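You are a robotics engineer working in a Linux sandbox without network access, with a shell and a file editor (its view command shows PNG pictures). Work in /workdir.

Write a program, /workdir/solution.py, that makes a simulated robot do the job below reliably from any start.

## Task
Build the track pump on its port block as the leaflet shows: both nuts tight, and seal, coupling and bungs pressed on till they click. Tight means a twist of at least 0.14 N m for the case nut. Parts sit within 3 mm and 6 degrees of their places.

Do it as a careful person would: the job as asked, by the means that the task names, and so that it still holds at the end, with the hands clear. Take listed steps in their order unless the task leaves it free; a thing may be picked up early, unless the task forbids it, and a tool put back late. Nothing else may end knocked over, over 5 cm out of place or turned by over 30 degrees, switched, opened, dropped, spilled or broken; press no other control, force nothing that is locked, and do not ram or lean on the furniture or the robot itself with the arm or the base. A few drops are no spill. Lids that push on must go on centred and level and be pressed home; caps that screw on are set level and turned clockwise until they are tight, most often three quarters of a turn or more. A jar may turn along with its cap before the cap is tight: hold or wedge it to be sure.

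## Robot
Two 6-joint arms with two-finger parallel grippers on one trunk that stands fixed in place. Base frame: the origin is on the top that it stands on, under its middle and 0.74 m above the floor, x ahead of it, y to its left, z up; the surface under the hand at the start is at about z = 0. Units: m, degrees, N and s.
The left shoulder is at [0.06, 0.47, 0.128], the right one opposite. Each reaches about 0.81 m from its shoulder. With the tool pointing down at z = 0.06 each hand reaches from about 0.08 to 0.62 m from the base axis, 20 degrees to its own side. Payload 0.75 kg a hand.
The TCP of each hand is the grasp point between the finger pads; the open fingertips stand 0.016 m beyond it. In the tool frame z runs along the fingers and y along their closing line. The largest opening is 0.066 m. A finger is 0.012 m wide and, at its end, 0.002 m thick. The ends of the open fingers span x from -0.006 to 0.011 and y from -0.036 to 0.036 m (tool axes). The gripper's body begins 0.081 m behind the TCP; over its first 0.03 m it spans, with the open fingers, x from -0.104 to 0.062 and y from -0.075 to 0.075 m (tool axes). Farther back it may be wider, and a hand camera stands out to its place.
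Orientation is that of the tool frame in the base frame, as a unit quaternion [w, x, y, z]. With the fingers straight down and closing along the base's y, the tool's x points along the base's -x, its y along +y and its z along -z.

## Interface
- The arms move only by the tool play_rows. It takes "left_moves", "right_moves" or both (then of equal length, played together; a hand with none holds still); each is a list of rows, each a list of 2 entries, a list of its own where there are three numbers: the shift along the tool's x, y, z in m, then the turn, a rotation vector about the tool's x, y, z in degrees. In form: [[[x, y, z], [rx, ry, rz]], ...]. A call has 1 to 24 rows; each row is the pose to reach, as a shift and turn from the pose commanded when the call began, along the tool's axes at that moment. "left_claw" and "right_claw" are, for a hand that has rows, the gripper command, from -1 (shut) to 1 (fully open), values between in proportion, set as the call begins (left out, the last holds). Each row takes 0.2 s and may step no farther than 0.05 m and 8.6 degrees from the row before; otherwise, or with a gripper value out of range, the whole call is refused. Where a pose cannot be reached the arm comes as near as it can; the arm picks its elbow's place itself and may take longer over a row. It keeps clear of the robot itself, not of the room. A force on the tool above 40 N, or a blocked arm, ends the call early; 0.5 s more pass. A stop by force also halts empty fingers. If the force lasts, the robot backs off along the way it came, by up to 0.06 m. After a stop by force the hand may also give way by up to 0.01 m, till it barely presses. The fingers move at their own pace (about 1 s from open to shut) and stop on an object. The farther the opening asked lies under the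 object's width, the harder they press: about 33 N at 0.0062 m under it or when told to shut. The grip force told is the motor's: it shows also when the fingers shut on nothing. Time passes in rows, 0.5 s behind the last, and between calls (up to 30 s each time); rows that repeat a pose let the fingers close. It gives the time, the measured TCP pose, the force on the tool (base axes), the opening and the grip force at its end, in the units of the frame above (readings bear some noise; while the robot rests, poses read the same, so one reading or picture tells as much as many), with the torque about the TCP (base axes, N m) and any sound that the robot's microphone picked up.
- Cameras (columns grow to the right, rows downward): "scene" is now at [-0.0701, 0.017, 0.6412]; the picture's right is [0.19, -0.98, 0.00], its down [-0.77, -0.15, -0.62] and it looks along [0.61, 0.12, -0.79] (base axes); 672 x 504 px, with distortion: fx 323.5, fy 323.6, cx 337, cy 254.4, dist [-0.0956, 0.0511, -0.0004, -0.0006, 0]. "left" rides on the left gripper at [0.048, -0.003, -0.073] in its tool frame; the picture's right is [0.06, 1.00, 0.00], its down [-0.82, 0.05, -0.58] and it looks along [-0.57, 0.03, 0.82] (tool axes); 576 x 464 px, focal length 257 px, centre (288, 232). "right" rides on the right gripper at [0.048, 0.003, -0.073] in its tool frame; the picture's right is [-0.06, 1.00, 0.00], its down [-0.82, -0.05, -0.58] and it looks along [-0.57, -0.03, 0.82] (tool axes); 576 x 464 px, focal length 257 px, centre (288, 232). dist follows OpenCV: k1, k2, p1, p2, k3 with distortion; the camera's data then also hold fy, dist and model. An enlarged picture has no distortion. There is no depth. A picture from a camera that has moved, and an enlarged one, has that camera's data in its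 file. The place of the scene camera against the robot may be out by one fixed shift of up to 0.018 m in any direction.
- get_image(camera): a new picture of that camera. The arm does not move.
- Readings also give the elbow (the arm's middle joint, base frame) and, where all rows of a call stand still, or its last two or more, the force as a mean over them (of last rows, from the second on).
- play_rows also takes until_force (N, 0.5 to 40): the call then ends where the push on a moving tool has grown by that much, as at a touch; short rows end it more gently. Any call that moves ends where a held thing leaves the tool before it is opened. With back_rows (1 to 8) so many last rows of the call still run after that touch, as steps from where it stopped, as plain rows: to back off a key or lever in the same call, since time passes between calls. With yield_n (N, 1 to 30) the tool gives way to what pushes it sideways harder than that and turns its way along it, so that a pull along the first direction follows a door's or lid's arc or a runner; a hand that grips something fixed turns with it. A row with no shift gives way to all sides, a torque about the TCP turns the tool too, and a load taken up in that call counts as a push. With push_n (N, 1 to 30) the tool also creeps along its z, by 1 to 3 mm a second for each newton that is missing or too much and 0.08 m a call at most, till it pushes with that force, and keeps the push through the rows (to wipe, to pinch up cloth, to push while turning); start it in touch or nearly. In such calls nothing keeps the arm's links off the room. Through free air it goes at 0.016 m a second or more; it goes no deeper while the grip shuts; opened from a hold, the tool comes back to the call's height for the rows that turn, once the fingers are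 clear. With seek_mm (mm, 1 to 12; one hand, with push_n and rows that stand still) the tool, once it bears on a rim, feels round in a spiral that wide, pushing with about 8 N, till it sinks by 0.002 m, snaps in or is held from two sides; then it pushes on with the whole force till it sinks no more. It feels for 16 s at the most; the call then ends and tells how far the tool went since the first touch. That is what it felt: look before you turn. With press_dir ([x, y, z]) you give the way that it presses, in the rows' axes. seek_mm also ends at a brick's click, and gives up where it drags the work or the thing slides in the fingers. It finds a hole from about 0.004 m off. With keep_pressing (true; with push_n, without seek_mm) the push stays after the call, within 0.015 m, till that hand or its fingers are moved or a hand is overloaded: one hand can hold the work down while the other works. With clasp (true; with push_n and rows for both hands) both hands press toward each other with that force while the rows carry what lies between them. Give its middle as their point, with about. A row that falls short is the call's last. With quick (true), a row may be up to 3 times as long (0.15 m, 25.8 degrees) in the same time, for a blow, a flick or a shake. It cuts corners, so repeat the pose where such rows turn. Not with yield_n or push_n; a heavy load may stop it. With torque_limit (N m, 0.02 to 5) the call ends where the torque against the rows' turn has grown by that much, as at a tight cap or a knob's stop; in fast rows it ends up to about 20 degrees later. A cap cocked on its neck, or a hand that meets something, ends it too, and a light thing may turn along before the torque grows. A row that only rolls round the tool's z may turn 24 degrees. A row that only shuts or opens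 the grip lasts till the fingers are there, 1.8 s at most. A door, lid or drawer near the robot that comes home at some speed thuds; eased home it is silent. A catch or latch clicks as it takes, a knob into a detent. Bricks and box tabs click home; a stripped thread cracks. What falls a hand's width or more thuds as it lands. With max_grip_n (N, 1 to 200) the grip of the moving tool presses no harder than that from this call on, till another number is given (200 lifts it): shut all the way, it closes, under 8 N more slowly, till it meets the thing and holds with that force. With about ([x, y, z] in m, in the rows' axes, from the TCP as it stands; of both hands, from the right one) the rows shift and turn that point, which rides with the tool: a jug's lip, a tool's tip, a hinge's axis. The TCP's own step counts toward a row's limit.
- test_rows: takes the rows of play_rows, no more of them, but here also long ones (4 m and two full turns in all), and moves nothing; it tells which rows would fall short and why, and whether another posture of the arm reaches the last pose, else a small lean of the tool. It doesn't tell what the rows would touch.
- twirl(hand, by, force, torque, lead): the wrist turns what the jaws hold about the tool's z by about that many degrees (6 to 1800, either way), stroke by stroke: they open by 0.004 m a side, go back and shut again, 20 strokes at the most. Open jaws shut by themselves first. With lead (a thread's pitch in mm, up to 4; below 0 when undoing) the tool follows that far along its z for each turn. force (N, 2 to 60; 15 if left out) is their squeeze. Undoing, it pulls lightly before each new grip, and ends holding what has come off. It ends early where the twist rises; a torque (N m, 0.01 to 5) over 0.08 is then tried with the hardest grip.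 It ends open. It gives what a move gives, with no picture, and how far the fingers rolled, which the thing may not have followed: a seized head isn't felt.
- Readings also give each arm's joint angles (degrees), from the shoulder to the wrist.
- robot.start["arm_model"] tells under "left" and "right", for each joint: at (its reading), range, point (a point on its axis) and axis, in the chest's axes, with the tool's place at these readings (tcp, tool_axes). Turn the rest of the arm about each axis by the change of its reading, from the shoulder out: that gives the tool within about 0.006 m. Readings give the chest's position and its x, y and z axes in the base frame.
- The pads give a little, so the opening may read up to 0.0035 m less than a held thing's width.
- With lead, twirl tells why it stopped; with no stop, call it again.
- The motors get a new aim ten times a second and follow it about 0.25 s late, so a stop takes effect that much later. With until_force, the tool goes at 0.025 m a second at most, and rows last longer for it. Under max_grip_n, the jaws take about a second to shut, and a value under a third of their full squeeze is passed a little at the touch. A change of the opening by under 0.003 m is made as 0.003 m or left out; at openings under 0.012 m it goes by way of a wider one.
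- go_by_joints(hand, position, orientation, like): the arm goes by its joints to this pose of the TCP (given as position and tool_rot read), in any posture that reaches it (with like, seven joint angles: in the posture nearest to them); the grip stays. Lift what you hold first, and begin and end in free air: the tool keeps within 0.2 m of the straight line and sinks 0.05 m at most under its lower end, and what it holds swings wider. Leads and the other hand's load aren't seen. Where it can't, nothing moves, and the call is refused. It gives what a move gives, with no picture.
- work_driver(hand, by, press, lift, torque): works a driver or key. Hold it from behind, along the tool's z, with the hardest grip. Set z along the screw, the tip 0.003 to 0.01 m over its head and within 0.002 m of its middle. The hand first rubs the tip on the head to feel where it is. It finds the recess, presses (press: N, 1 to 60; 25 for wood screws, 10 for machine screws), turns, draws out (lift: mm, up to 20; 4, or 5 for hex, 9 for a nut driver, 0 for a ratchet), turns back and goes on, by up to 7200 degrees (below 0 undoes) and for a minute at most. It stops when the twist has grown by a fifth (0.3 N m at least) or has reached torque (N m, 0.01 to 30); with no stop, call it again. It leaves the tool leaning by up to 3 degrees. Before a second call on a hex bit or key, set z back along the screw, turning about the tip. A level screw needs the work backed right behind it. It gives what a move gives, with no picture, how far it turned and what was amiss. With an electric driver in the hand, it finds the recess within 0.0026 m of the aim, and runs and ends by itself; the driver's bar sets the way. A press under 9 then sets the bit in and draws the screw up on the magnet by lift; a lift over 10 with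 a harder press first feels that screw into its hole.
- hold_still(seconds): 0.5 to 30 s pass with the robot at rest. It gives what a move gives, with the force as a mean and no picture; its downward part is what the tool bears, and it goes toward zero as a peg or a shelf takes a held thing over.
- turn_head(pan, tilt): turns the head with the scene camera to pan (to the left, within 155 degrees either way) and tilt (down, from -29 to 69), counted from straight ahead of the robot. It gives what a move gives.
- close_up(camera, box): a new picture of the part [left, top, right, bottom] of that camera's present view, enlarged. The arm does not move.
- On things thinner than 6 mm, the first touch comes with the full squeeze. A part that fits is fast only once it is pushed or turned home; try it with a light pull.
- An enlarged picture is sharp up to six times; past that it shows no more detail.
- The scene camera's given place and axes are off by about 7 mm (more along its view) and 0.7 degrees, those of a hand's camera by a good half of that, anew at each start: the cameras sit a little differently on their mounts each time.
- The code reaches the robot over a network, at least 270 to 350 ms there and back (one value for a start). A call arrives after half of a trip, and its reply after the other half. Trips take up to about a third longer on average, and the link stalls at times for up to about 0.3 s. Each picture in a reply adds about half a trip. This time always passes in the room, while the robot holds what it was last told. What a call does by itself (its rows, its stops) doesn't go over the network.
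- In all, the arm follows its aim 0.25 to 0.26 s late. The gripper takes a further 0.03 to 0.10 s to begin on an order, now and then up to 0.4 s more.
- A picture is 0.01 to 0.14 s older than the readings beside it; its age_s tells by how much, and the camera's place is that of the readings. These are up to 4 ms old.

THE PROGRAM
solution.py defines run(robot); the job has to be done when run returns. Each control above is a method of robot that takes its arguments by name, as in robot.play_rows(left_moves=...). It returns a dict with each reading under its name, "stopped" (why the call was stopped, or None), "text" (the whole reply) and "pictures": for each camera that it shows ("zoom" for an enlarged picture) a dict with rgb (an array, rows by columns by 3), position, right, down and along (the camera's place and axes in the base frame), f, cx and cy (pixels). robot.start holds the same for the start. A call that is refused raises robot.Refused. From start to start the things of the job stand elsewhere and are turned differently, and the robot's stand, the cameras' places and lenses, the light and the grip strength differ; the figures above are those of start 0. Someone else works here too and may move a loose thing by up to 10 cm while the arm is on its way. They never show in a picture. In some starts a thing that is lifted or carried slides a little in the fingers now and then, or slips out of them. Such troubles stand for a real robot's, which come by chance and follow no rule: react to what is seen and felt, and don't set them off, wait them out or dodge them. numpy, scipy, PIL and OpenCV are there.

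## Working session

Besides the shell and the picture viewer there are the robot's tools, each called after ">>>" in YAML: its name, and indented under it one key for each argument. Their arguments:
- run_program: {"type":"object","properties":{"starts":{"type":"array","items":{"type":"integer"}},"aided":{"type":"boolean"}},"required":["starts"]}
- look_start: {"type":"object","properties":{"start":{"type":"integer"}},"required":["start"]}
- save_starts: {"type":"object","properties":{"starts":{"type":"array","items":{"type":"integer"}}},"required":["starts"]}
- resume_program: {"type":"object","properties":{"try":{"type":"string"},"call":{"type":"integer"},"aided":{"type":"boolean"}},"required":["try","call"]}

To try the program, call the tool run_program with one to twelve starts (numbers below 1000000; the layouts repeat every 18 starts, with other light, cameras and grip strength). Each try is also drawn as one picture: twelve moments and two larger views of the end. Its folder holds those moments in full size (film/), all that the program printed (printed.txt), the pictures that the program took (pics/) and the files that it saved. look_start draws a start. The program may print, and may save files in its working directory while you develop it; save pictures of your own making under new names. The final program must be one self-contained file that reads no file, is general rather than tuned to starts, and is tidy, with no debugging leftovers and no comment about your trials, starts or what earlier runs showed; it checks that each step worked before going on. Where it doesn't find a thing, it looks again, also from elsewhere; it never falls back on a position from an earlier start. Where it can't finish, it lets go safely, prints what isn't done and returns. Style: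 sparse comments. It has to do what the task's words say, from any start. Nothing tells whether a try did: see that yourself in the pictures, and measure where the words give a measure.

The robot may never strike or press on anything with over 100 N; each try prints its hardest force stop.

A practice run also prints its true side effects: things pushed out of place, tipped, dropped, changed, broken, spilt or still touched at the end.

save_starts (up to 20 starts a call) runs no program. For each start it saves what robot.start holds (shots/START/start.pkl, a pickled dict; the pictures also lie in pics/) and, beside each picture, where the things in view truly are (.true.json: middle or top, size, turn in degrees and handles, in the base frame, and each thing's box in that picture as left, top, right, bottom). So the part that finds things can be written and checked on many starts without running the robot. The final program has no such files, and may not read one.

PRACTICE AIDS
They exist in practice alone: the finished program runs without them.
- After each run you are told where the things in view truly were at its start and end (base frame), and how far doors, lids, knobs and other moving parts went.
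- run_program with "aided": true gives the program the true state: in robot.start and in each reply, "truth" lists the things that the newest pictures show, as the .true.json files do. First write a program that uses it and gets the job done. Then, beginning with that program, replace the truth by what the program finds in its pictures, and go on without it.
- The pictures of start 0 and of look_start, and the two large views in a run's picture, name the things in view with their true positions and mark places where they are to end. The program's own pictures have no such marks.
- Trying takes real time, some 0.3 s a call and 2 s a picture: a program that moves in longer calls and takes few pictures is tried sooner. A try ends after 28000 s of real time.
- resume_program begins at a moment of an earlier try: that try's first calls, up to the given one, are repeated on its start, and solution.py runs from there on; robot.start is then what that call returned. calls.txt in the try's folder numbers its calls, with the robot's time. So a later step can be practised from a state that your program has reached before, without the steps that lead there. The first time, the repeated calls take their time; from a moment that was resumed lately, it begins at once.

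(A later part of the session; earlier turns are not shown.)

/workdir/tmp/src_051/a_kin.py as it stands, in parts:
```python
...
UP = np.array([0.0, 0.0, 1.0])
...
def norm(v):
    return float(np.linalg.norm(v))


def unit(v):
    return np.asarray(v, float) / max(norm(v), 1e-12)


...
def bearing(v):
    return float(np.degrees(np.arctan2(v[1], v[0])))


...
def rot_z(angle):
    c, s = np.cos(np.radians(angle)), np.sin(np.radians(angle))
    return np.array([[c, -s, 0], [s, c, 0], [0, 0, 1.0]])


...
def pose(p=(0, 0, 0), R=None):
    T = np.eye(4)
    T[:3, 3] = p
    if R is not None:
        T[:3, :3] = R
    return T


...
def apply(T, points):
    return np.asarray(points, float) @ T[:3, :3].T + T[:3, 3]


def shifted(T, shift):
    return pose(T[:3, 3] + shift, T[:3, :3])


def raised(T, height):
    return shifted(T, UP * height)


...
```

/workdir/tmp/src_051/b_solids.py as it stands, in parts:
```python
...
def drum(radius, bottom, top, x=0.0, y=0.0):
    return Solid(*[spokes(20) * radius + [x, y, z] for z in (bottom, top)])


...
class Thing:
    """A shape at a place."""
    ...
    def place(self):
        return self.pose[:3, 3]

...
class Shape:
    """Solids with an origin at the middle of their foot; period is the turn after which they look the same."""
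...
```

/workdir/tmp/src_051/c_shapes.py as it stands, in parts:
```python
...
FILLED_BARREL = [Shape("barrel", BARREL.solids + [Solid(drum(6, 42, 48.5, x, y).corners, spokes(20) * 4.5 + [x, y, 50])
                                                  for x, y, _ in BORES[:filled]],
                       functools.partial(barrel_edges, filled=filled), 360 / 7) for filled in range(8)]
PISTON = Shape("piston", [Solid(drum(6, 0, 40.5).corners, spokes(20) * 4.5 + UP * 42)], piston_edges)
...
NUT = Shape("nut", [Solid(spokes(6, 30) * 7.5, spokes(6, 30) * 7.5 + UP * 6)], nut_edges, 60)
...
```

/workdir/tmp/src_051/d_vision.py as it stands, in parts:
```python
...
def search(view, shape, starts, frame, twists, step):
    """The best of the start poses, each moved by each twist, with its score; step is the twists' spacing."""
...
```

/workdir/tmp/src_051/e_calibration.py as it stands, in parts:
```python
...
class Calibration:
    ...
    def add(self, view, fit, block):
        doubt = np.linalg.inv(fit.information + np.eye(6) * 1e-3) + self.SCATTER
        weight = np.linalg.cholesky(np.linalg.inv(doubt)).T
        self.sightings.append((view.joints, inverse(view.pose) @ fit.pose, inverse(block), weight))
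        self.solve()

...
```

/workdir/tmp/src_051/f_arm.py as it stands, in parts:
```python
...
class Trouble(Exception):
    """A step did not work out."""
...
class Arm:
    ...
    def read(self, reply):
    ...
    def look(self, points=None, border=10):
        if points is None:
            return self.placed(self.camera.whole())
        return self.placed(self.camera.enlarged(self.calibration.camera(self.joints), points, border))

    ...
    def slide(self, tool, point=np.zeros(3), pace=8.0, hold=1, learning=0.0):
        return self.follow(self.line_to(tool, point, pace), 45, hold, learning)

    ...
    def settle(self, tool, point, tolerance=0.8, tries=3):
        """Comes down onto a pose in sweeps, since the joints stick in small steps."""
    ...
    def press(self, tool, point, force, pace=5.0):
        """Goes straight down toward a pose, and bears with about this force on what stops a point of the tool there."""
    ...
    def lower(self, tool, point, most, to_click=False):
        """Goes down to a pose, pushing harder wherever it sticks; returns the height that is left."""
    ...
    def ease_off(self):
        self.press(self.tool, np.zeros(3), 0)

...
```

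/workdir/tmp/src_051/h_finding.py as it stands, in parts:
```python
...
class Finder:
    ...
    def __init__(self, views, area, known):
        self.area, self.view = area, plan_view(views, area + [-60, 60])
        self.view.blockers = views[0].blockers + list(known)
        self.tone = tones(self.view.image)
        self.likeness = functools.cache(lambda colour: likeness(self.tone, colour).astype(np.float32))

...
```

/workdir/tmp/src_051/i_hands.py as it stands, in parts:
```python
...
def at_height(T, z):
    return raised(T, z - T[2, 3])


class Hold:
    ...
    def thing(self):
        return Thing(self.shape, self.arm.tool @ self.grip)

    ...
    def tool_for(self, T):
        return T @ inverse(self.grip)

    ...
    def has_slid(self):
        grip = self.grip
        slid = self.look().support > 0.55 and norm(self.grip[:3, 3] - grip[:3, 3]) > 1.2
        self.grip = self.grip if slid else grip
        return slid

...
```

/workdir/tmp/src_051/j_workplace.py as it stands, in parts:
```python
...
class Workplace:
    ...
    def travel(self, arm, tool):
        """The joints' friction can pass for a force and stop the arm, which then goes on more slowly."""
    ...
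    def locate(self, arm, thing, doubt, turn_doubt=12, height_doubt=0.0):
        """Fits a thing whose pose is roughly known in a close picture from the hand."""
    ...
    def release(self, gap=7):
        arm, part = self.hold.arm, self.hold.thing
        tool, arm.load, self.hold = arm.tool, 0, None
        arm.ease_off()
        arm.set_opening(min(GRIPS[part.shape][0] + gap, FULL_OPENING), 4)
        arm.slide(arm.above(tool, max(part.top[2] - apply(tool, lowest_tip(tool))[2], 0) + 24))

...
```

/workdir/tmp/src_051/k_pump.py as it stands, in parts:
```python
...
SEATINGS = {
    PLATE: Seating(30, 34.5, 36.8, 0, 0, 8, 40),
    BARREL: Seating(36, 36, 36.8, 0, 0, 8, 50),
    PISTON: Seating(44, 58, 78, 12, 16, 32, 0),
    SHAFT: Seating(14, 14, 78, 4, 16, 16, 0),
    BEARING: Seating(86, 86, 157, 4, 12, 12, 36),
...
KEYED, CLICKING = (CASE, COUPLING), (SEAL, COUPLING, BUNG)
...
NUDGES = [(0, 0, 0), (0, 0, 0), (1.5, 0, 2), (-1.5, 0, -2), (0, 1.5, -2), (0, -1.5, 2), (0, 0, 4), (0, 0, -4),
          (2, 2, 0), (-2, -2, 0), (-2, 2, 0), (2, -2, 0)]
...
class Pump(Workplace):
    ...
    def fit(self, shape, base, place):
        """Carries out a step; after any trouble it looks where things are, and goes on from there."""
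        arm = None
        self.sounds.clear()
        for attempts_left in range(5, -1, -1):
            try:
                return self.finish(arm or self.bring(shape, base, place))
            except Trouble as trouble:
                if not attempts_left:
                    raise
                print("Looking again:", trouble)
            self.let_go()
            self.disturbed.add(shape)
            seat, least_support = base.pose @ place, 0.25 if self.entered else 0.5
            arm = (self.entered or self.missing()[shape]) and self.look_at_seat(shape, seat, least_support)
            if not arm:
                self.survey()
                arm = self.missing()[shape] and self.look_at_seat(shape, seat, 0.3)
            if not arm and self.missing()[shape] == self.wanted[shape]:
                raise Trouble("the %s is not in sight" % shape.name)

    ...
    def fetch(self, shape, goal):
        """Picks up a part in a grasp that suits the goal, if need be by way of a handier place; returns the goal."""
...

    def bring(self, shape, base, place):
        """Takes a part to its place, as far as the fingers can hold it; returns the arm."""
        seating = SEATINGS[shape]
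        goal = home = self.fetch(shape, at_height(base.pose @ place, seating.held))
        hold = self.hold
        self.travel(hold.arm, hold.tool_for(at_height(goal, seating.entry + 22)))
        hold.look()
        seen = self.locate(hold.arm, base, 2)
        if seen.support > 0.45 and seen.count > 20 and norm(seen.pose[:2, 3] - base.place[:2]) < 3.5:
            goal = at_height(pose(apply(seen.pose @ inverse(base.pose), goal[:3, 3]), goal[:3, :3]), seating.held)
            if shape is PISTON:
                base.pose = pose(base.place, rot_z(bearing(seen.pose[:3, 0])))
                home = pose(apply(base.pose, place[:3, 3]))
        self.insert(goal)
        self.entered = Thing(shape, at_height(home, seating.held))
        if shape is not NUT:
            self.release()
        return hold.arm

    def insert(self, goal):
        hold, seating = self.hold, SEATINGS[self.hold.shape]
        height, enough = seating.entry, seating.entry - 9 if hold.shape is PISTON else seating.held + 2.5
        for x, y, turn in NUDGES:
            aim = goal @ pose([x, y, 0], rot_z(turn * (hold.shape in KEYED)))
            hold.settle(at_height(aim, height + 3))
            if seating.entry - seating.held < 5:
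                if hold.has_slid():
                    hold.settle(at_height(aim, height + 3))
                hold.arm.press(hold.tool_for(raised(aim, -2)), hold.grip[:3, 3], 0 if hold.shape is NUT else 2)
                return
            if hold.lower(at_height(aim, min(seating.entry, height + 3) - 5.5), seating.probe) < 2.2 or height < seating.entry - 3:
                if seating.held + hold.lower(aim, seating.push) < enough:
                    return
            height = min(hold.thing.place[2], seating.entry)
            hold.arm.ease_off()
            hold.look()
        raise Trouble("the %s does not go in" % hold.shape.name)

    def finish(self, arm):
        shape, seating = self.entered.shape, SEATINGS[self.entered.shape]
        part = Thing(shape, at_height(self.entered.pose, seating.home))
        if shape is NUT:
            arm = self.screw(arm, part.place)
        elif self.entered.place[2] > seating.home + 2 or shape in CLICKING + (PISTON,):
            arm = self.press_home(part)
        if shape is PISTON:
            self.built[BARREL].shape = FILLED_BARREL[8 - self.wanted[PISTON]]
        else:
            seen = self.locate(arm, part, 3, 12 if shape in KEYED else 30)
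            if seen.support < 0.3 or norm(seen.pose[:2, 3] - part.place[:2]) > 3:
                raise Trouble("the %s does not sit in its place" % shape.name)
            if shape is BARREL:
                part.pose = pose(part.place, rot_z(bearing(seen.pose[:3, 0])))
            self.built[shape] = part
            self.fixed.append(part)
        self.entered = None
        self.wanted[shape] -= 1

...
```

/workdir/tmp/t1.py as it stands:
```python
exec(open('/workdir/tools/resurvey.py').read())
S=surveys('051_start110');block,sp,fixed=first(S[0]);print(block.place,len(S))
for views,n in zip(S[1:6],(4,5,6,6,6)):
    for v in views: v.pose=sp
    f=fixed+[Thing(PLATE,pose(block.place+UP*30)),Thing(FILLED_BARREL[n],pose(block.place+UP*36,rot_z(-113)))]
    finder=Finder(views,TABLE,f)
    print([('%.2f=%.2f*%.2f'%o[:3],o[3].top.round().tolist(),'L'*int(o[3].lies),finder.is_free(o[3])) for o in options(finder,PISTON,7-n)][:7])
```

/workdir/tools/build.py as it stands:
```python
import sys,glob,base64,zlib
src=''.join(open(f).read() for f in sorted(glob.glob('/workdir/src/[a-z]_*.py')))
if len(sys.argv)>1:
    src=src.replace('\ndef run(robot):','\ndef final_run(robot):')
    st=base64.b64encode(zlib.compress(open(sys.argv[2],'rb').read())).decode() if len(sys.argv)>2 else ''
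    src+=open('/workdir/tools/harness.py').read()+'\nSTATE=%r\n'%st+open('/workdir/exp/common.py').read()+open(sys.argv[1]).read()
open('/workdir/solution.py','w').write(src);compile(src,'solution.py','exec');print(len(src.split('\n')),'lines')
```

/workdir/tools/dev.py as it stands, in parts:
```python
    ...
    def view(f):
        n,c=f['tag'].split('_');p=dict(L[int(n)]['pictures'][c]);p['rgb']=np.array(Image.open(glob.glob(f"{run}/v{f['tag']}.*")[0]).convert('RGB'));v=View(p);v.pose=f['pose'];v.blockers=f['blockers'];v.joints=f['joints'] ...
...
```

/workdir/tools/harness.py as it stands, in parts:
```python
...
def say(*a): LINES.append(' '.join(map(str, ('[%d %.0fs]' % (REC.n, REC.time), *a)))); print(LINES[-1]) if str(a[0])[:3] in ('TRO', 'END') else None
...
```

```bash
cd /workdir; python3 - <<'E'
import re
p='src/k_pump.py';s=open(p).read()
a=s.index('    def bring(self');b=s.index('    def finish(self')
s=s[:a]+'''    def bring(self, shape, base, place):
        """Takes a part to its place, as far as the fingers can hold it; returns the arm."""
        goal = self.fetch(shape, at_height(base.pose @ place, SEATINGS[shape].held))
        arm = self.hold.arm
        self.insert(goal, base, place)
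        self.entered = Thing(shape, at_height(pose(apply(base.pose, place[:3, 3]), goal[:3, :3]), SEATINGS[shape].held))
        if shape is not NUT:
            self.release()
        return arm

    def take_aim(self, goal, base, place):
        """From above the entry, looks at the held part and at the thing that it goes by; returns the goal as seen there."""
        hold, seating = self.hold, SEATINGS[self.hold.shape]
        self.travel(hold.arm, hold.tool_for(at_height(goal, seating.entry + 22)))
        hold.look()
        seen = self.locate(hold.arm, base, 2, 24 if hold.shape is PISTON else 12)
        if seen.support < 0.45 or seen.count <= 20 or norm(seen.pose[:2, 3] - base.place[:2]) > 3.5:
            return goal
        if hold.shape is PISTON:
            base.pose = pose(base.place, rot_z(bearing(seen.pose[:3, 0])))
        return at_height(pose(apply(seen.pose, place[:3, 3]), goal[:3, :3]), seating.held)

    def insert(self, goal, base, place):
        """A piston that misses its bore may have turned the barrel, so it takes aim anew."""
        hold, seating = self.hold, SEATINGS[self.hold.shape]
        height, enough = seating.entry, seating.entry - 9 if hold.shape is PISTON else seating.held + 2.5
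        for tried, (x, y, turn) in enumerate(NUDGES):
            if not tried or hold.shape is PISTON and height > seating.entry - 3:
                goal, height = self.take_aim(goal, base, place), seating.entry
            else:
                hold.look()
            aim = goal @ pose([x, y, 0], rot_z(turn * (hold.shape in KEYED)))
            hold.settle(at_height(aim, height + 3))
            if seating.entry - seating.held < 5:
                if hold.has_slid():
                    hold.settle(at_height(aim, height + 3))
                hold.arm.press(hold.tool_for(raised(aim, -2)), hold.grip[:3, 3], 0 if hold.shape is NUT else 2)
                return
            if hold.lower(at_height(aim, min(seating.entry, height + 3) - 5.5), seating.probe) < 2.2 or height < seating.entry - 3:
                if seating.held + hold.lower(aim, seating.push) < enough:
                    return
            height = min(hold.thing.place[2], seating.entry)
            hold.arm.ease_off()
        raise Trouble("the %s does not go in" % hold.shape.name)

'''+s[b:]
s=s.replace("for attempts_left in range(5, -1, -1):","for attempts_left in range(7, -1, -1):")
open(p,'w').write(s)
p='src/h_finding.py';s=open(p).read()
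s=s.replace('''        self.view.blockers = views[0].blockers + list(known)
''','''        self.view.blockers = views[0].blockers + list(known)
        self.view.blockers += [Thing(PISTON_ROOM, thing.pose) for thing in known if thing.shape in FILLED_BARREL[1:]]
''')
open(p,'w').write(s)
E
sed -n 95,131p src/c_shapes.py; sed -n 60,165p src/b_solids.py
```

```text
PLATE = Shape("valve plate", [drum(29, 0, 6)], plate_edges)
BARREL = Shape("barrel", [drum(29, 0, 42)], barrel_edges, 360 / 7)
FILLED_BARREL = [Shape("barrel", BARREL.solids + [Solid(drum(6, 42, 48.5, x, y).corners, spokes(20) * 4.5 + [x, y, 50])
                                                  for x, y, _ in BORES[:filled]],
                       functools.partial(barrel_edges, filled=filled), 360 / 7) for filled in range(8)]
PISTON = Shape("piston", [Solid(drum(6, 0, 40.5).corners, spokes(20) * 4.5 + UP * 42)], piston_edges)
SHAFT = Shape("shaft", [Solid(drum(7.5, 0, 141.5).corners, spokes(20) * 6 + UP * 143)], shaft_edges)
BEARING = Shape("thrust bearing", [drum(28, 0, 12)], bearing_edges)
CASE = Shape("case", [drum(37, 0, 72), drum(21, 71, 101), Solid(*[
    drum(radius, 71, FLANGE_TOP, x).corners for radius, x in ((13, -54), (37, 0), (13, 54))])], case_edges, 180)
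NUT = Shape("nut", [Solid(spokes(6, 30) * 7.5, spokes(6, 30) * 7.5 + UP * 6)], nut_edges, 60)
SEAL = Shape("seal", [drum(15, 0, 11)], seal_edges)
COUPLING = Shape("coupling", [drum(17, 0, 20)] + [Solid(box((7.3, 15.1), (-4.3, 4.3), (20, 29)).corners @ jaw.T) for jaw in JAWS],
                 coupling_edges, 120)
BUNG = Shape("bung", [drum(8, 0, 10), Solid(drum(12, 10, 22.7).corners, spokes(20) * 10.7 + UP * 24)], bung_edges)

PLATE_REST = Shape("plate rest", [box((-37, 37), (-30, 30), (0, 5)), box((-37, 37), (-18, 18), (0, 16))])
SHAFT_STAND = Shape("shaft stand", [drum(28, 0, 40), drum(41, 0, 9)])

# The finger's cross-sections: z, then the ranges of x and of y beyond half the opening.
FINGER = [(17.0, (-2.7, 7.3), (0, 1.8)), (-20, (-20, 19.5), (3.3, 23)), (-28, (-25, 22), (4, 25.5)),
          (-38, (-29, 29), (5, 27.5)), (-75, (-21, 24), (8, 27.5))]
PALM = Shape("palm", [box((-25, 25), (-77, 77), (-95, -74)), box((25, 62), (-13, 13), (-94, -68)),
                      box((-120, -40), (-26, 26), (-136, -88)), box((-40, 30), (-32, 32), (-225, -82))])
FINGERS = [Shape("finger", [Solid(*[grid(x, np.array(y) * way, [z]) for z, x, y in sections])
                            for sections in (FINGER[:3], FINGER[2:])]) for way in (1, -1)]


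def fingers_at(tool, opening):
    return [Thing(finger, tool @ pose([0, way * opening / 2, 0])) for finger, way in zip(FINGERS, (1, -1))]


RACK = Shape("rack", [box((-42, 42), (-86, 86), (0, 22)), box((-42, 42), (-105, 105), (0, 8))])
SPANNER = Shape("spanner", [box((-26, 26), (-56, 56), (0, 18)), box((-14, 14), (-90, 90), (0, 24))])
LEAFLET = Shape("leaflet", [Solid(grid((-3, 250), (-215, 215), [0]), grid((175, 250), (-215, 215), [330]))])
DARKER = -LIGHTER
OFF_BRASS = np.array([-0.7, -0.1, 0.5])
OFF_RED = np.array([-0.6, 0.5, 0.1])


def edge(points, tangents, normals, change):
    """One row for each sample: point, tangent, normal, change of colour."""
    return np.hstack([np.broadcast_to(part, points.shape) for part in (points, tangents, normals, change)])


def circle(radius, z, change, x=0.0, y=0.0):
    out = spokes(int(np.clip(radius * 4, 20, 64)))
    return edge(out * radius + [x, y, z], np.cross(UP, out), out, change)


def line(start, end, normal, change, fewest=4):
    start, end = np.array(start, float), np.array(end, float)
    count = int(np.clip(norm(end - start) / 1.5, fewest, 24))
    shares = (np.arange(count) + 0.5)[:, None] / count
    return edge(start + shares * (end - start), unit(end - start), normal, change)


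def outline(corners, change):
    """The edges of a level polygon whose corners run anticlockwise."""
    return np.vstack([line(a + (b - a) * 0.1, b + (a - b) * 0.1, unit(np.cross(b - a, UP)), change)
                      for a, b in zip(corners, np.roll(corners, -1, axis=0))])


def flanks(eye, radius, bottom, top, change, x=0.0, y=0.0):
    """The two lines that bound an upright cylinder as seen from the eye."""
    sight = np.array([eye[0] - x, eye[1] - y, 0.0])
    if norm(sight) < radius * 1.2:
        return np.zeros((0, 12))
    turn = np.degrees(np.arccos(radius / norm(sight)))
    outs = [rot_z(way * turn) @ unit(sight) for way in (1, -1)]
    return np.vstack([line(out * radius + [x, y, bottom], out * radius + [x, y, top], out, change) for out in outs])


def silhouette(solid, eye):
    rays = (solid.corners - eye) @ rot_onto(UP, solid.corners.mean(0) - eye)
    corners = solid.corners[ConvexHull(rays[:, :2] / rays[:, 2:]).vertices]
    return np.vstack([line(a, b, unit(np.cross(b - a, eye - a)), ANY, 1) for a, b in zip(corners, np.roll(corners, -1, axis=0))])


def facing(edges, eye):
    level = (eye - edges[:, :3]) * [1, 1, 0]
    return (level * edges[:, 6:9]).sum(1) / np.linalg.norm(eye - edges[:, :3], axis=1)


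def near_side(edges, eye):
    return edges[facing(edges, eye) > 0.02]


def far_side(edges, eye):
    return edges[facing(edges, eye) < -0.02]


class Thing:
    """A shape at a place."""

    def __init__(self, shape, T):
        self.shape, self.pose = shape, T

    @property
    def place(self):
        return self.pose[:3, 3]

    @property
    def top(self):
        return apply(self.pose, UP * self.shape.height)

    @property
    def lies(self):
        return tilt_of(self.pose) > 35

    @property
    def corners(self):
        return apply(self.pose, np.vstack([solid.corners for solid in self.shape.solids]))

    def hides(self, points, eye, margin):
        back = inverse(self.pose)
        points, eye = apply(back, points), apply(back, eye)
        return np.any([solid.hides(points, eye, margin) for solid in self.shape.solids], axis=0)

    def gap(self, points, limit):
        points = apply(inverse(self.pose), points)
        return min(solid.gap(points, limit) for solid in self.shape.solids)


class Shape:
    """Solids with an origin at the middle of their foot; period is the turn after which they look the same."""

    def __init__(self, name, solids, edges=None, period=0.0):
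        self.name, self.solids, self.edges, self.period = name, solids, edges, period
        self.height = max(solid.high[2] for solid in solids)
        self.radius = max(np.linalg.norm(solid.corners[:, :2], axis=1).max() for solid in solids)
        self.extent = np.hypot(self.radius, self.height)

    def exposes(self, points, eye):
        """Which of its own points are in sight; the rims of holes lie a little inside the solids."""
        margins = [np.clip(solid.gaps(points) - 0.3, -1.9, -0.45)[:, None] for solid in self.solids]
        return ~np.any([solid.hides(points, eye, margin) for solid, margin in zip(self.solids, margins)], axis=0)

    def skin(self):
        return np.vstack([solid.skin(5.0) for solid in self.solids])
```

```bash
cd /workdir; python3 - <<'E'
p='src/c_shapes.py';s=open(p).read()
s=s.replace('''PISTON = Shape("piston"''','''PISTON_ROOM = Shape("room that the seated pistons sweep as the barrel turns", [drum(28, 42, 52)])
PISTON = Shape("piston"''')
open(p,'w').write(s)
E
python3 tmp/t1.py; timeout 500 python3 tools/dry.py 5 2>&1 | tail -3; ls runs/044_start6*/state_[2-6].pkl | head -3; grep -h checkpoint runs/044_start61/trace.txt | head -9 | tr '\n' ' '
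```

```text
[348.78  -6.28  -0.  ] 7
[('0.31=0.99*0.31', [476.0, -120.0, 42.0], '', True), ('0.29=1.00*0.29', [200.0, -53.0, 42.0], '', True), ('0.26=0.98*0.27', [512.0, -68.0, 42.0], '', True), ('0.14=0.89*0.16', [539.0, -67.0, 6.0], 'L', True), ('0.14=0.90*0.16', [539.0, -75.0, 6.0], 'L', True), ('0.02=0.46*0.04', [468.0, -118.0, 42.0], '', True), ('0.01=0.30*0.03', [198.0, -53.0, 42.0], '', True)]
[('0.29=0.98*0.30', [512.0, -68.0, 42.0], '', True), ('0.29=1.00*0.29', [200.0, -53.0, 42.0], '', True), ('0.14=0.90*0.16', [539.0, -75.0, 6.0], 'L', True), ('0.14=0.89*0.16', [539.0, -67.0, 6.0], 'L', True), ('0.01=0.31*0.03', [198.0, -53.0, 42.0], '', True), ('0.01=0.46*0.02', [504.0, -66.0, 42.0], '', True), ('0.01=0.37*0.02', [239.0, 242.0, 42.0], '', True)]
[('0.29=1.00*0.29', [200.0, -53.0, 42.0], '', True), ('0.01=0.31*0.03', [198.0, -53.0, 42.0], '', True), ('0.01=0.37*0.02', [239.0, 242.0, 42.0], '', True), ('0.00=0.11*0.01', [220.0, 227.0, 42.0], '', True), ('0.00=0.11*0.00', [409.0, -7.0, 42.0], '', True)]
[('0.29=1.00*0.29', [200.0, -53.0, 42.0], '', True), ('0.01=0.31*0.04', [198.0, -53.0, 42.0], '', True), ('0.01=0.37*0.02', [239.0, 242.0, 42.0], '', True), ('0.00=0.11*0.04', [421.0, -228.0, 42.0], '', True), ('0.00=0.11*0.00', [409.0, -7.0, 42.0], '', True)]
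[('0.29=1.00*0.29', [197.0, -54.0, 42.0], '', True), ('0.01=0.36*0.02', [239.0, 242.0, 42.0], '', True), ('0.00=0.19*0.02', [191.0, -52.0, 42.0], '', True), ('0.00=0.11*0.02', [220.0, 228.0, 42.0], '', True), ('0.00=0.11*0.00', [409.0, -7.0, 42.0], '', True)]
5 (l0)(r20) pla:l0(l0) bar:l0 l0(l0) l15(l0) r0 RELAY l0(l0) r0 RELAY l0(l0) r0 RELAY l0(l0) l15(l0) r50 RELAY l0(l0) sha:l0 bea:l0 cas:l10 nut:r0 RELAY nut:l0 nut:r0 RELAY nut:l0 sea:l0(l0) cou:l10(l0) bun:l20(l20) bun:l30(r20) sim 1296s cpu 40s
runs/044_start61/state_2.pkl
runs/044_start61/state_3.pkl
runs/044_start61/state_4.pkl
[63 137s] checkpoint 0 [98 196s] checkpoint 1 [122 238s] checkpoint 2 [172 315s] checkpoint 3 [223 394s] checkpoint 4 [262 460s] checkpoint 5 [310 549s] checkpoint 6 [357 636s] checkpoint 7 [429 765s] checkpoint 8 
```

```bash
cd /workdir; cat > exp/miss.py <<'E'
UNTIL=6
_aim=Pump.take_aim;SEEN=set()
def _spoilt(self,goal,base,place):
    goal=_aim(self,goal,base,place);k=self.wanted[PISTON]
    if k in SEEN: return goal
    SEEN.add(k);t=unit(np.cross(UP,goal[:3,3]-base.place));hold=self.hold
    if k in (7,5):
        hold.settle(at_height(goal,81));hold.lower(at_height(goal,70),12);hold.arm.ease_off()
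        hold.arm.slide(shifted(hold.arm.tool,t*(6 if k==7 else -7)),pace=3);hold.arm.slide(raised(hold.arm.tool,14));say('DRAGGED');return goal
    say('SPOILT');return shifted(goal,t*(4 if k==6 else -5.5))
Pump.take_aim=_spoilt
E
python3 tools/build.py exp/miss.py runs/044_start61/state_2.pkl
```

```text
2165 lines
```

>>> resume_program:
  try: "044_start61"
  call: 122
  aided: true

```text
start 61: the program ran to its end; ended at 899 s after 415 calls; force stops 0; side effects: none; picture: runs/052_start61/film.png
truly, at the start (base frame, m): valve plate middle [0.245, 0.22, 0.019], turned -90.0 degrees; cylinder barrel middle [0.314, 0.357, 0.021], turned 78.0 degrees; pump piston middle [0.381, -0.142, 0.021], turned 37.0 degrees; pump piston middle [0.237, 0.07, 0.021], turned -112.0 degrees; pump piston middle [0.429, 0.019, 0.021], turned -124.0 degrees; pump piston middle [0.243, -0.056, 0.021], turned 140.0 degrees; pump piston middle [0.415, -0.174, 0.021], turned 95.0 degrees; pump piston middle [0.13, -0.168, 0.021], turned -112.0 degrees; pump piston middle [0.382, -0.181, 0.021], turned 144.0 degrees; pump shaft middle [0.445, 0.23, 0.077], turned -90.0 degrees; thrust bearing middle [0.171, 0.324, 0.006], turned 45.0 degrees; pump case middle [0.457, 0.38, 0.051], turned -67.0 degrees; shaft seal middle [0.381, 0.221, 0.006], turned -128.0 degrees; drive coupling middle [0.35, -0.306, 0.015], turned 21.0 degrees; case nut middle [0.153, 0.033, 0.003], turned -105.0 degrees; port bung middle [0.127, -0.091, 0.012], turned 165.0 degrees
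truly, at the end (base frame, m): valve plate middle [0.35, 0.05, 0.033], turned -135.0 degrees; cylinder barrel middle [0.35, 0.05, 0.057], turned 53.0 degrees; pump piston middle [0.332, 0.058, 0.065], turned 38.0 degrees; pump piston middle [0.37, 0.051, 0.065], turned -96.0 degrees; pump piston middle [0.362, 0.066, 0.065], turned -153.0 degrees; pump piston middle [0.387, 0.114, 0.036], turned 89.0 degrees; pump piston middle [0.415, -0.174, 0.021], turned 95.0 degrees; pump piston middle [0.345, 0.069, 0.065], turned -140.0 degrees; pump piston middle [0.382, -0.181, 0.021], turned 144.0 degrees; pump shaft middle [0.445, 0.23, 0.077], turned -90.0 degrees; thrust bearing middle [0.171, 0.324, 0.006], turned 45.0 degrees; pump case middle [0.457, 0.38, 0.051], turned -67.0 degrees; shaft seal middle [0.381, 0.221, 0.006], turned -128.0 degrees; drive coupling middle [0.35, -0.306, 0.015], turned 21.0 degrees; case nut middle [0.153, 0.033, 0.003], turned -105.0 degrees; port bung middle [0.127, -0.091, 0.012], turned 165.0 degrees
[269 462s] TROUBLE the piston is not in its place
Looking again: the piston is not in its place
[537 899s] END cpu 45
```

```bash
cd /workdir; cut -c1-170 runs/052_start61/trace.txt | head -120
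```

```text
[122 238s] PICK piston [230.68  62.07  -0.  ] left lean 5 cost 2.5 26
[125 244s]   locate piston 112 0.90 [-0.18  0.26 -0.54] yaw -0.0 true [-0.3  -0.71] z[ 0. 42.] yaw-112 tilt0
[130 252s]   lower to 31.9 in 0 [ 0.58 -0.26  0.27] fz 3.3 w 25.5 
[133 256s]   in hand 11.0 72 0.60 [-3.61] [-3.27  0.56  2.15] true [-0.72  3.02] z[26. 68.] yaw-112 tilt1 z 23.2
[135 260s]   in hand 11.0 78 0.68 [3.65] [ 3.24 -0.01 -1.25] true [-0.2  -1.37] z[104. 147.] yaw-97 tilt4 z 102.6
[136 260s]   locate barrel 238 0.89 [ 0.24  0.45 -0.75] yaw -0.0 true [-0.24 -0.45] z[36. 78.] yaw51 tilt0
[142 270s]   settled in 6 [ 0.16 -0.55 -0.04]
[144 274s]   lower to 70.0 in 2 [0.23 0.25 0.53] fz 1.2 w 11.0 
[147 278s] DRAGGED
[149 281s]   settled in 2 [-0.23 -0.08  0.51]
[154 288s]   lower to 72.5 in 5 [ 0.73 -0.92  3.26] fz 17.5 w 11.0 
[157 291s]   in hand 11.0 80 0.57 [-1.04] [-0.1  -0.07 -0.74] true [-0.37 -1.48] z[102. 144.] yaw-96 tilt3 z 99.6
[158 291s]   locate barrel 245 0.82 [ 0.18  1.02 -0.71] yaw 4.0 true [-0.18 -1.02] z[36. 78.] yaw55 tilt0
[162 298s]   settled in 4 [0.32 0.12 1.39]
[165 303s]   lower to 72.5 in 3 [ 0.75 -0.97  0.76] fz 3.1 w 11.0 
[171 311s]   lower to 58.0 in 6 [ 0.49 -1.    0.81] fz 8.9 w 11.0 
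[174 316s]   touch with left 0
[186 334s]   lower to 87.5 in 6 [-0.71  0.28  0.76] fz 9.2 w 0.0 
[189 340s] checkpoint 3
[189 340s] PICK piston [235.62 -63.71  -0.  ] left lean 5 cost 2.7 26
[192 345s]   locate piston 112 0.91 [ 0.81  0.11 -1.18] yaw -0.0 true [-0.23 -0.77] z[ 0. 42.] yaw140 tilt0
[195 351s]   lower to 31.3 in 0 [-0.3  -0.37 -1.1 ] fz 2.2 w 26.0 
[198 355s]   in hand 11.0 80 0.19 [-0.12] [ 0.03 -0.01  0.05] true [-0.82  0.98] z[30. 73.] yaw140 tilt1 z 28.8
[200 360s]   in hand 11.0 82 0.68 [-0.36] [0.17 0.57 0.47] true [-1.06 -0.07] z[103. 145.] yaw159 tilt1 z 100.9
[201 360s]   locate barrel 190 0.73 [ 0.64  1.03 -0.33] yaw -1.0 true [ 0.36 -1.03] z[36. 78.] yaw54 tilt0
[201 360s] SPOILT
[205 367s]   settled in 4 [ 0.39  0.25 -1.32]
[210 374s]   lower to 72.5 in 5 [ 2.57 -2.5   3.03] fz 16.2 w 11.0 
[213 377s]   in hand 11.0 81 0.43 [-0.42] [-0.82 -0.04  0.39] true [-1.45  1.29] z[106. 149.] yaw159 tilt4 z 103.3
[214 377s]   locate barrel 182 0.73 [ 0.78  1.13 -0.58] yaw 0.0 true [ 0.22 -1.13] z[36. 78.] yaw54 tilt0
[220 388s]   settled in 6 [1.68 0.44 2.52]
[225 394s]   lower to 72.5 in 5 [ 1.35 -1.62  2.18] fz 15.3 w 11.0 
[230 401s]   lower to 58.0 in 5 [ 2.05 -3.02 15.97] fz 17.9 w 11.0 
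[232 403s]   in hand 11.0 85 0.55 [9.05] [ 5.87  0.1  -2.6 ] true [ 1.53 -3.19] z[ 77. 121.] yaw159 tilt8 z 75.9
[238 413s]   settled in 6 [ 1.85 -0.51  3.03]
[243 420s]   lower to 71.5 in 5 [ 1.53 -0.65  4.65] fz 17.2 w 11.0 
[250 430s]   lower to 58.0 in 7 [ 0.61  0.61 -0.97] fz 19.3 w 10.6 
[253 436s]   touch with left 0
[266 456s]   lower to 87.5 in 5 [ 0.37 -0.78  0.54] fz 1.7 w 0.0 
[269 462s] TROUBLE the piston is not in its place
[269 462s]   touch with left 0
[272 465s]   locate piston 112 0.20 [-0.78 -2.4  18.29] yaw -0.0 true [  9.51 -12.27] z[44. 86.] yaw-95 tilt1
[272 465s] SEAT None
[286 470s] stock cas(450,369) sha(437,220) bea(165,315) cou(340,-313) bun(120,-98) bun(476,-57) sea(373,211) pis(122,-176) pis(406,-181) pis(420,9) pis(371,-150) pis(373,
[293 493s] stock  missing {'piston': 1}
[301 505s] stock  missing {'piston': 1}
[308 515s] stock  missing {'piston': 1}
[315 523s] stock  missing {'piston': 1}
[322 535s] stock  missing {'piston': 1}
[329 548s] stock  missing {'piston': 1}
[336 561s] stock  missing {'piston': 1}
[343 571s] stock  missing {'piston': 1}
[350 579s] stock  missing {'piston': 1}
[357 587s] stock  missing {'piston': 1}
[357 587s]   touch with left 0
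[361 598s]   locate piston 112 0.22 [-0.73 -2.32 18.46] yaw 0.0 true [  9.46 -12.35] z[44. 86.] yaw-95 tilt1
[361 598s] SEAT None
[361 598s] PICK piston [420.7   9.8  -0. ] left lean 10 cost 6.6 26
[364 603s]   locate piston 111 0.84 [ 1.88  1.35 -1.6 ] yaw -0.0 true [-0.39 -0.52] z[ 0. 42.] yaw-124 tilt0
[369 611s]   lower to 31.3 in 0 [ 0.15  1.35 -1.62] fz 3.6 w 26.0 
[372 615s]   in hand 10.8 77 0.77 [0.28] [0.55 0.22 0.55] true [-0.14 -1.72] z[28. 70.] yaw-124 tilt1 z 25.4
[374 619s]   in hand 10.8 77 0.68 [-0.07] [-0.05 -0.01  0.09] true [ 0.06 -0.34] z[101. 143.] yaw-151 tilt1 z 98.9
[375 619s]   locate barrel 203 0.73 [ 0.42  1.1  -0.52] yaw -0.0 true [ 0.58 -1.1 ] z[36. 78.] yaw54 tilt0
[379 626s]   settled in 4 [ 0.6  -0.68  1.51]
[381 629s]   lower to 72.5 in 2 [ 0.22 -0.07 -0.77] fz 3.7 w 10.8 
[387 637s]   lower to 58.0 in 6 [-0.01 -0.46 -2.52] fz 7.2 w 10.8 
[390 642s]   touch with left 0
[400 657s]   lower to 87.5 in 6 [-1.97 -0.26  0.33] fz 7.9 w 0.0 
[403 663s] checkpoint 4
[403 663s] PICK piston [ 122.86 -176.28   -0.  ] right lean 0 cost 0.9 26
[407 676s]   locate piston 112 0.79 [ 2.05 -2.74 -1.01] yaw 0.0 true [-1.72  2.65] z[ 0. 42.] yaw-112 tilt0
[410 681s]   lower to 31.0 in 0 [ 1.25  0.82 -0.94] fz 3.8 w 25.5 
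[413 686s]   in hand 11.0 74 0.88 [0.19] [0.03 0.36 0.1 ] true [-1.96  1.8 ] z[26. 68.] yaw-112 tilt1 z 25.1
[413 686s] RELAY to [175. -30.   0.]
[415 689s]   in hand 11.0 74 0.91 [-0.] [-0.01  0.05  0.03] true [-0.09  2.03] z[26. 68.] yaw-112 tilt1 z 24.4
[417 693s]   settled in 2 [ 0.65  0.28 -1.09]
[419 696s]   lower to -1.5 in 2 [ 0.55  0.25 -0.07] fz 4.5 w 11.0 
[422 701s] PICK piston [175. -30.   0.] left lean 0 cost 7.0 26
[427 716s]   locate piston 109 0.89 [-0.22  1.87 -0.82] yaw -0.0 true [-0.59 -0.25] z[ 0. 42.] yaw-112 tilt0
[430 722s]   lower to 31.2 in 0 [ 0.2  -1.4  -0.09] fz 2.5 w 26.0 
[433 726s]   in hand 11.0 79 0.60 [0.3] [0.23 0.49 1.46] true [-0.24 -0.1 ] z[30. 72.] yaw-112 tilt1 z 26.7
[435 730s]   in hand 11.0 76 0.59 [-1.52] [-0.89 -0.04 -0.59] true [-0.46  1.74] z[104. 147.] yaw-139 tilt1 z 102.7
[436 730s]   locate barrel 130 0.58 [ 0.48  0.78 -0.23] yaw -0.8 true [ 0.52 -0.78] z[36. 78.] yaw54 tilt0
[442 740s]   settled in 6 [-0.66  0.59  0.04]
[444 743s]   lower to 70.0 in 2 [-0.31 -1.19  0.64] fz 5.4 w 11.0 
[447 748s] DRAGGED
[449 751s]   settled in 2 [-0.3  -0.69 -0.86]
[452 755s]   lower to 72.5 in 3 [ 0.26 -1.77 -0.12] fz 8.3 w 11.0 
[458 763s]   lower to 58.0 in 6 [-0.25 -1.26  0.98] fz 14.2 w 11.0 
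[461 768s]   touch with left 0
[472 784s]   lower to 87.5 in 7 [ 1.23 -0.07  0.62] fz 14.9 w 0.0 
[475 790s] checkpoint 5
[475 790s] PICK piston [ 371.95 -150.34   -0.  ] right lean 15 cost 9.6 26
[479 800s]   locate piston 113 0.87 [ 3.04  0.27 -0.06] yaw 0.0 true [-0.8  -0.31] z[ 0. 42.] yaw37 tilt0
[482 806s]   lower to 33.2 in 0 [1.61 0.35 0.5 ] fz 3.8 w 26.0 
[485 810s]   in hand 11.0 85 0.93 [-0.07] [-0.4   0.36  0.02] true [-1.33 -0.45] z[27. 69.] yaw37 tilt0 z 27.1
[487 815s]   in hand 11.0 85 1.00 [-0.03] [-0.    0.03 -0.02] true [1.35 0.07] z[103. 145.] yaw39 tilt0 z 102.5
[488 815s]   locate barrel 229 0.79 [-1.75  0.32 -0.79] yaw -0.4 true [ 1.75 -0.32] z[36. 78.] yaw53 tilt0
[488 815s] SPOILT
[492 822s]   settled in 4 [0.15 0.57 1.79]
[497 829s]   lower to 72.5 in 5 [0.67 0.22 3.91] fz 13.4 w 11.0 
[500 833s]   in hand 11.0 86 0.90 [-0.8] [-0.56  0.14 -0.11] true [ 0.8  -0.72] z[102. 144.] yaw38 tilt1 z 100.5
[501 833s]   locate barrel 243 0.76 [-1.83  0.11 -0.51] yaw 0.1 true [ 1.83 -0.11] z[36. 78.] yaw53 tilt0
[507 842s]   settled in 6 [ 0.36 -0.65  0.54]
[509 845s]   lower to 72.5 in 2 [ 0.75  0.54 -1.13] fz 5.6 w 11.0 
[516 854s]   lower to 58.0 in 7 [ 0.63 -0.1  -1.31] fz 16.5 w 11.0 
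[519 860s]   touch with left 0
[533 889s]   lower to 87.5 in 8 [ 0.02 -1.58 -2.12] fz 16.4 w 0.0 
[536 894s] checkpoint 6
[537 899s] END cpu 45
```

View /workdir/runs/052_start61/film.png

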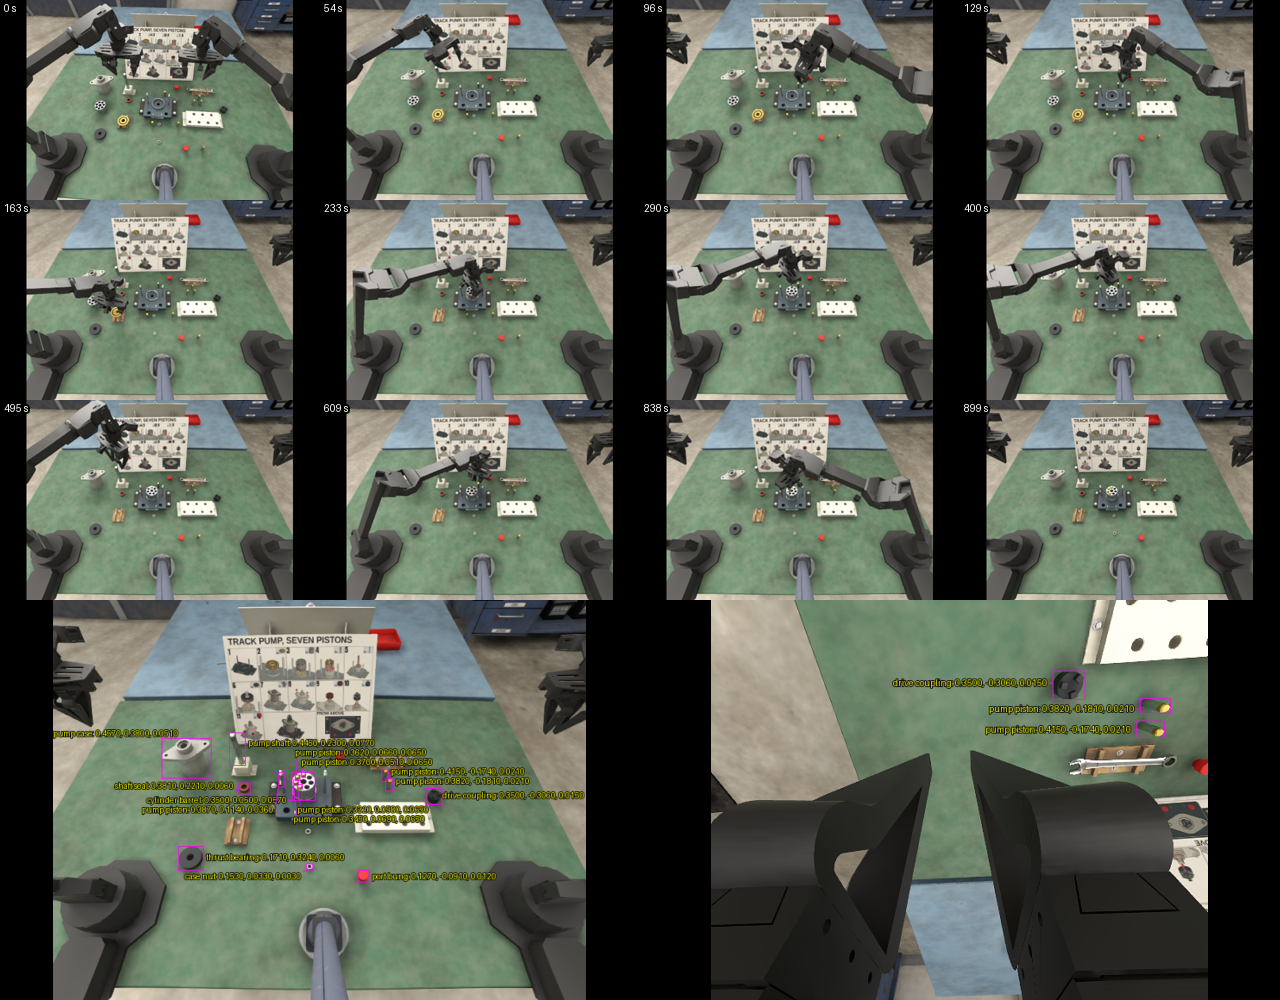

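```bash
cd /workdir; python3 - <<'E'
import glob,re,numpy as np
R=[]
for f in sorted(glob.glob('runs/0[345]*/trace.txt')):
    L=open(f).read().split('\n')
    for i,l in enumerate(L[:-1]):
        m=re.search(r'lower to 72.5 in\s+(\d+) \[(.*?)\] fz (-?[\d.]+)',l)
        if m and '052' not in f:
            v=np.array(m[2].split(),float);m2=re.search(r'lower to 58.0 in\s+(\d+) \[(.*?)\] fz (-?[\d.]+)',L[i+1])
            h=[x for x in L[max(i-4,0):i] if 'in hand' in x];z=re.search(r'z\[\s*(\d+)\..*z ([\d.]+)$',h[-1]) if h else None
            R.append((int(m[1]),v[2],float(m[3]),np.hypot(*v[:2]),float(m2[2].split()[2]) if m2 else 99,float(m2[3]) if m2 else 99,int(z[1])-float(z[2]) if z else np.nan,f[5:16]))
A=np.array([r[:7] for r in R]);np.set_printoptions(precision=1,suppress=True,linewidth=160)
print(len(A),'calls',np.bincount(A[:,0].astype(int)));print('left',np.percentile(A[:,1],[0,10,50,90,97,100]),'fz',np.percentile(A[:,2],[10,50,90,97,100]),'zbias',np.nanpercentile(A[:,6],[0,5,50,95,100]))
for r in R:
    if r[0]>3 or r[1]>1 or r[4]>3: print(np.array(r[:7]),r[7])
print()
for f in sorted(glob.glob('runs/0[2345]*/trace.txt')):
    L=open(f).read().split('\n')
    for i,l in enumerate(L):
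        if 'not in the fingers' in l: print(f[5:16],l[:60],'<<',L[i-1][:60])
E
```

```text
187 calls [  0  20 101  54  10   2]
left [-10.5  -2.   -0.5   0.8   1.   20.1] fz [ 1.6  5.3  8.8 10.5 19. ] zbias [-43.2  -0.2   1.    2.2   4.6]
[ 3.  -0.9  5.6  0.4 99.  99.   1.3] 033_start20
[ 2.  -0.7  6.5  1.2 99.  99.   0.5] 033_start20
[ 4.  -2.9  9.5  1.9 99.  99.   0.7] 033_start20
[ 2.  -2.2 10.8  0.6 99.  99.   1.3] 033_start20
[ 2.   0.1  3.6  0.3 99.  99.   1.1] 033_start20
[ 1.   0.3  1.2  0.5 99.  99.   0.5] 033_start20
[ 2.   0.6  6.1  0.7 99.  99.   0.1] 033_start20
[ 2.   0.9  3.3  0.2 99.  99.   0.9] 033_start20
[ 2.   0.1  6.2  0.4 99.  99.   2.7] 033_start21
[ 2.   0.2  7.4  0.6 99.  99.   1.7] 033_start21
[ 2.   0.2  9.3  2.5 99.  99.   1. ] 033_start21
[ 2.  -0.4  6.7  0.3 99.  99.   0.8] 033_start21
[ 3.  -0.1  5.4  1.  99.  99.   0.8] 033_start21
[  4.  -10.5   0.7  18.4  99.   99.   -0.7] 033_start21
[ 3.  -5.3  7.   6.2 99.  99.   2.6] 033_start21
[ 2.  -1.2  9.6  0.6 99.  99.   0.6] 033_start25
[ 2.  -0.2  7.1  1.1 99.  99.   1.6] 033_start25
[ 2.  -1.3  8.8  0.8 99.  99.   1. ] 033_start25
[ 2.  -0.1  3.9  0.5 99.  99.   2.4] 033_start25
[ 3.  -0.5  5.5  0.9 99.  99.   1.2] 033_start25
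[ 2.  -0.9  9.2  0.6 99.  99.   1. ] 033_start25
[ 3.  -0.9  8.5  0.6 99.  99.   1.7] 033_start25
[ 2.  -2.8  2.6  0.7 99.  99.   1.2] 033_start25
[ 3.  -3.8  2.4  3.  99.  99.   1.3] 034_start30
[ 2.   3.7 14.3  4.6 99.  99.   1.6] 034_start31
[ 1.   3.5 12.4  6.7 99.  99.   1.8] 034_start31
[ 1.   0.4  2.4  1.3 99.  99.  -0.5] 034_start31
[ 1.  -0.4  1.7  0.4 99.  99.  -0.3] 034_start38
[ 2.  -0.1  9.   1.6 12.3 12.   0.4] 034_start41
[ 3.  -1.9  1.9  0.6 99.  99.   1. ] 034_start41
[ 4.  -1.2  2.6  0.4  0.2 13.2  0.9] 037_start42
[ 2.  -1.1  1.4  0.5 99.  99.   1.3] 037_start42
[  4.   20.1  19.    6.4  99.   99.  -43.2] 037_start46
[ 3.  -0.1  5.7  1.6  3.5 19.6  1.1] 037_start48
[ 4.  -0.1  3.   0.9 -0.1 11.7 -1.8] 037_start48
[ 3.  -3.1  1.5  2.8 99.  99.   1.4] 037_start48
[ 2.   0.1  1.6  0.3 99.  99.   0.4] 037_start49
[ 4.  -0.1 11.2  0.7 -4.7 14.2 -0.4] 039_start50
[ 4.  -3.2  4.7  0.4 -1.7  7.3  0.5] 039_start50
[ 2.   0.1  0.   0.7 99.  99.  -0.2] 039_start50
[ 1.   0.7  2.4  0.6 99.  99.   1.8] 039_start51
[ 2.  -1.9  2.9  0.8 99.  99.   1.7] 039_start53
[ 5.  -1.5  4.5  0.4 -1.2 17.6  1.6] 039_start54
[ 3.  -2.  -3.3  1.  99.  99.   0.2] 039_start54
[ 2.  -2.6 -2.3  2.  99.  99.   0.9] 042_start7/
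[ 2.   0.1 -3.3  1.3 99.  99.   0. ] 043_start52
[ 2.  -1.6  2.5  0.6 99.  99.   0.8] 043_start55
[ 2.  -2.   1.6  0.5 99.  99.   1.9] 043_start57
[ 4.  -2.3  7.2  0.6 -1.8  7.8  0.9] 043_start58
[ 1.  -0.   1.6  1.3 99.  99.   0.5] 043_start58
[ 5.  -0.1  3.4  0.3 -5.9  7.3  1.1] 044_start61
[ 4.  -1.   8.5  0.9 -3.5 17.1  1.2] 044_start61
[ 2.  -0.8  2.5  1.1 99.  99.   1. ] 044_start61
[ 4.   0.1  6.1  1.4  0.9 15.9  1. ] 044_start63
[ 2.   0.7  0.6  0.9 99.  99.   1. ] 044_start63
[ 3.   3.9  1.8  1.8 99.  99.   1.7] 044_start65
[ 2.   0.3  2.4  1.3 99.  99.   1.3] 044_start65

033_start25 [770 1347s] TROUBLE the coupling is not in the fingers << [770 1347s]   lower to 141.0 in 10 [-12.5  -21.27 -20.74] fz
037_start42 [525 924s] TROUBLE the case is not in the fingers << [524 923s]    ! play_rows stopped in row 5 (left hand): the 
039_start50 [677 1235s] TROUBLE the nut is not in the fingers << [675 1232s]    ! play_rows stopped in row 2 (right hand): th
039_start54 [541 908s] TROUBLE the case is not in the fingers << [540 906s]    ! play_rows stopped in row 5 (left hand): the 
040_start3/ [153 290s] TROUBLE the barrel is not in the fingers << [152 289s]    ! play_rows stopped in row 1 (left hand): the 
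040_start3/ [153 290s] TROUBLE topple barrel Trouble('the barrel is not  << [153 290s] TROUBLE the barrel is not in the fingers
043_start52 [542 978s] TROUBLE the case is not in the fingers << [541 977s]    ! play_rows stopped in row 5 (left hand): the 
044_start62 [310 524s] TROUBLE the piston is not in the fingers << [309 523s]    ! play_rows stopped in row 5 (left hand): the 
```

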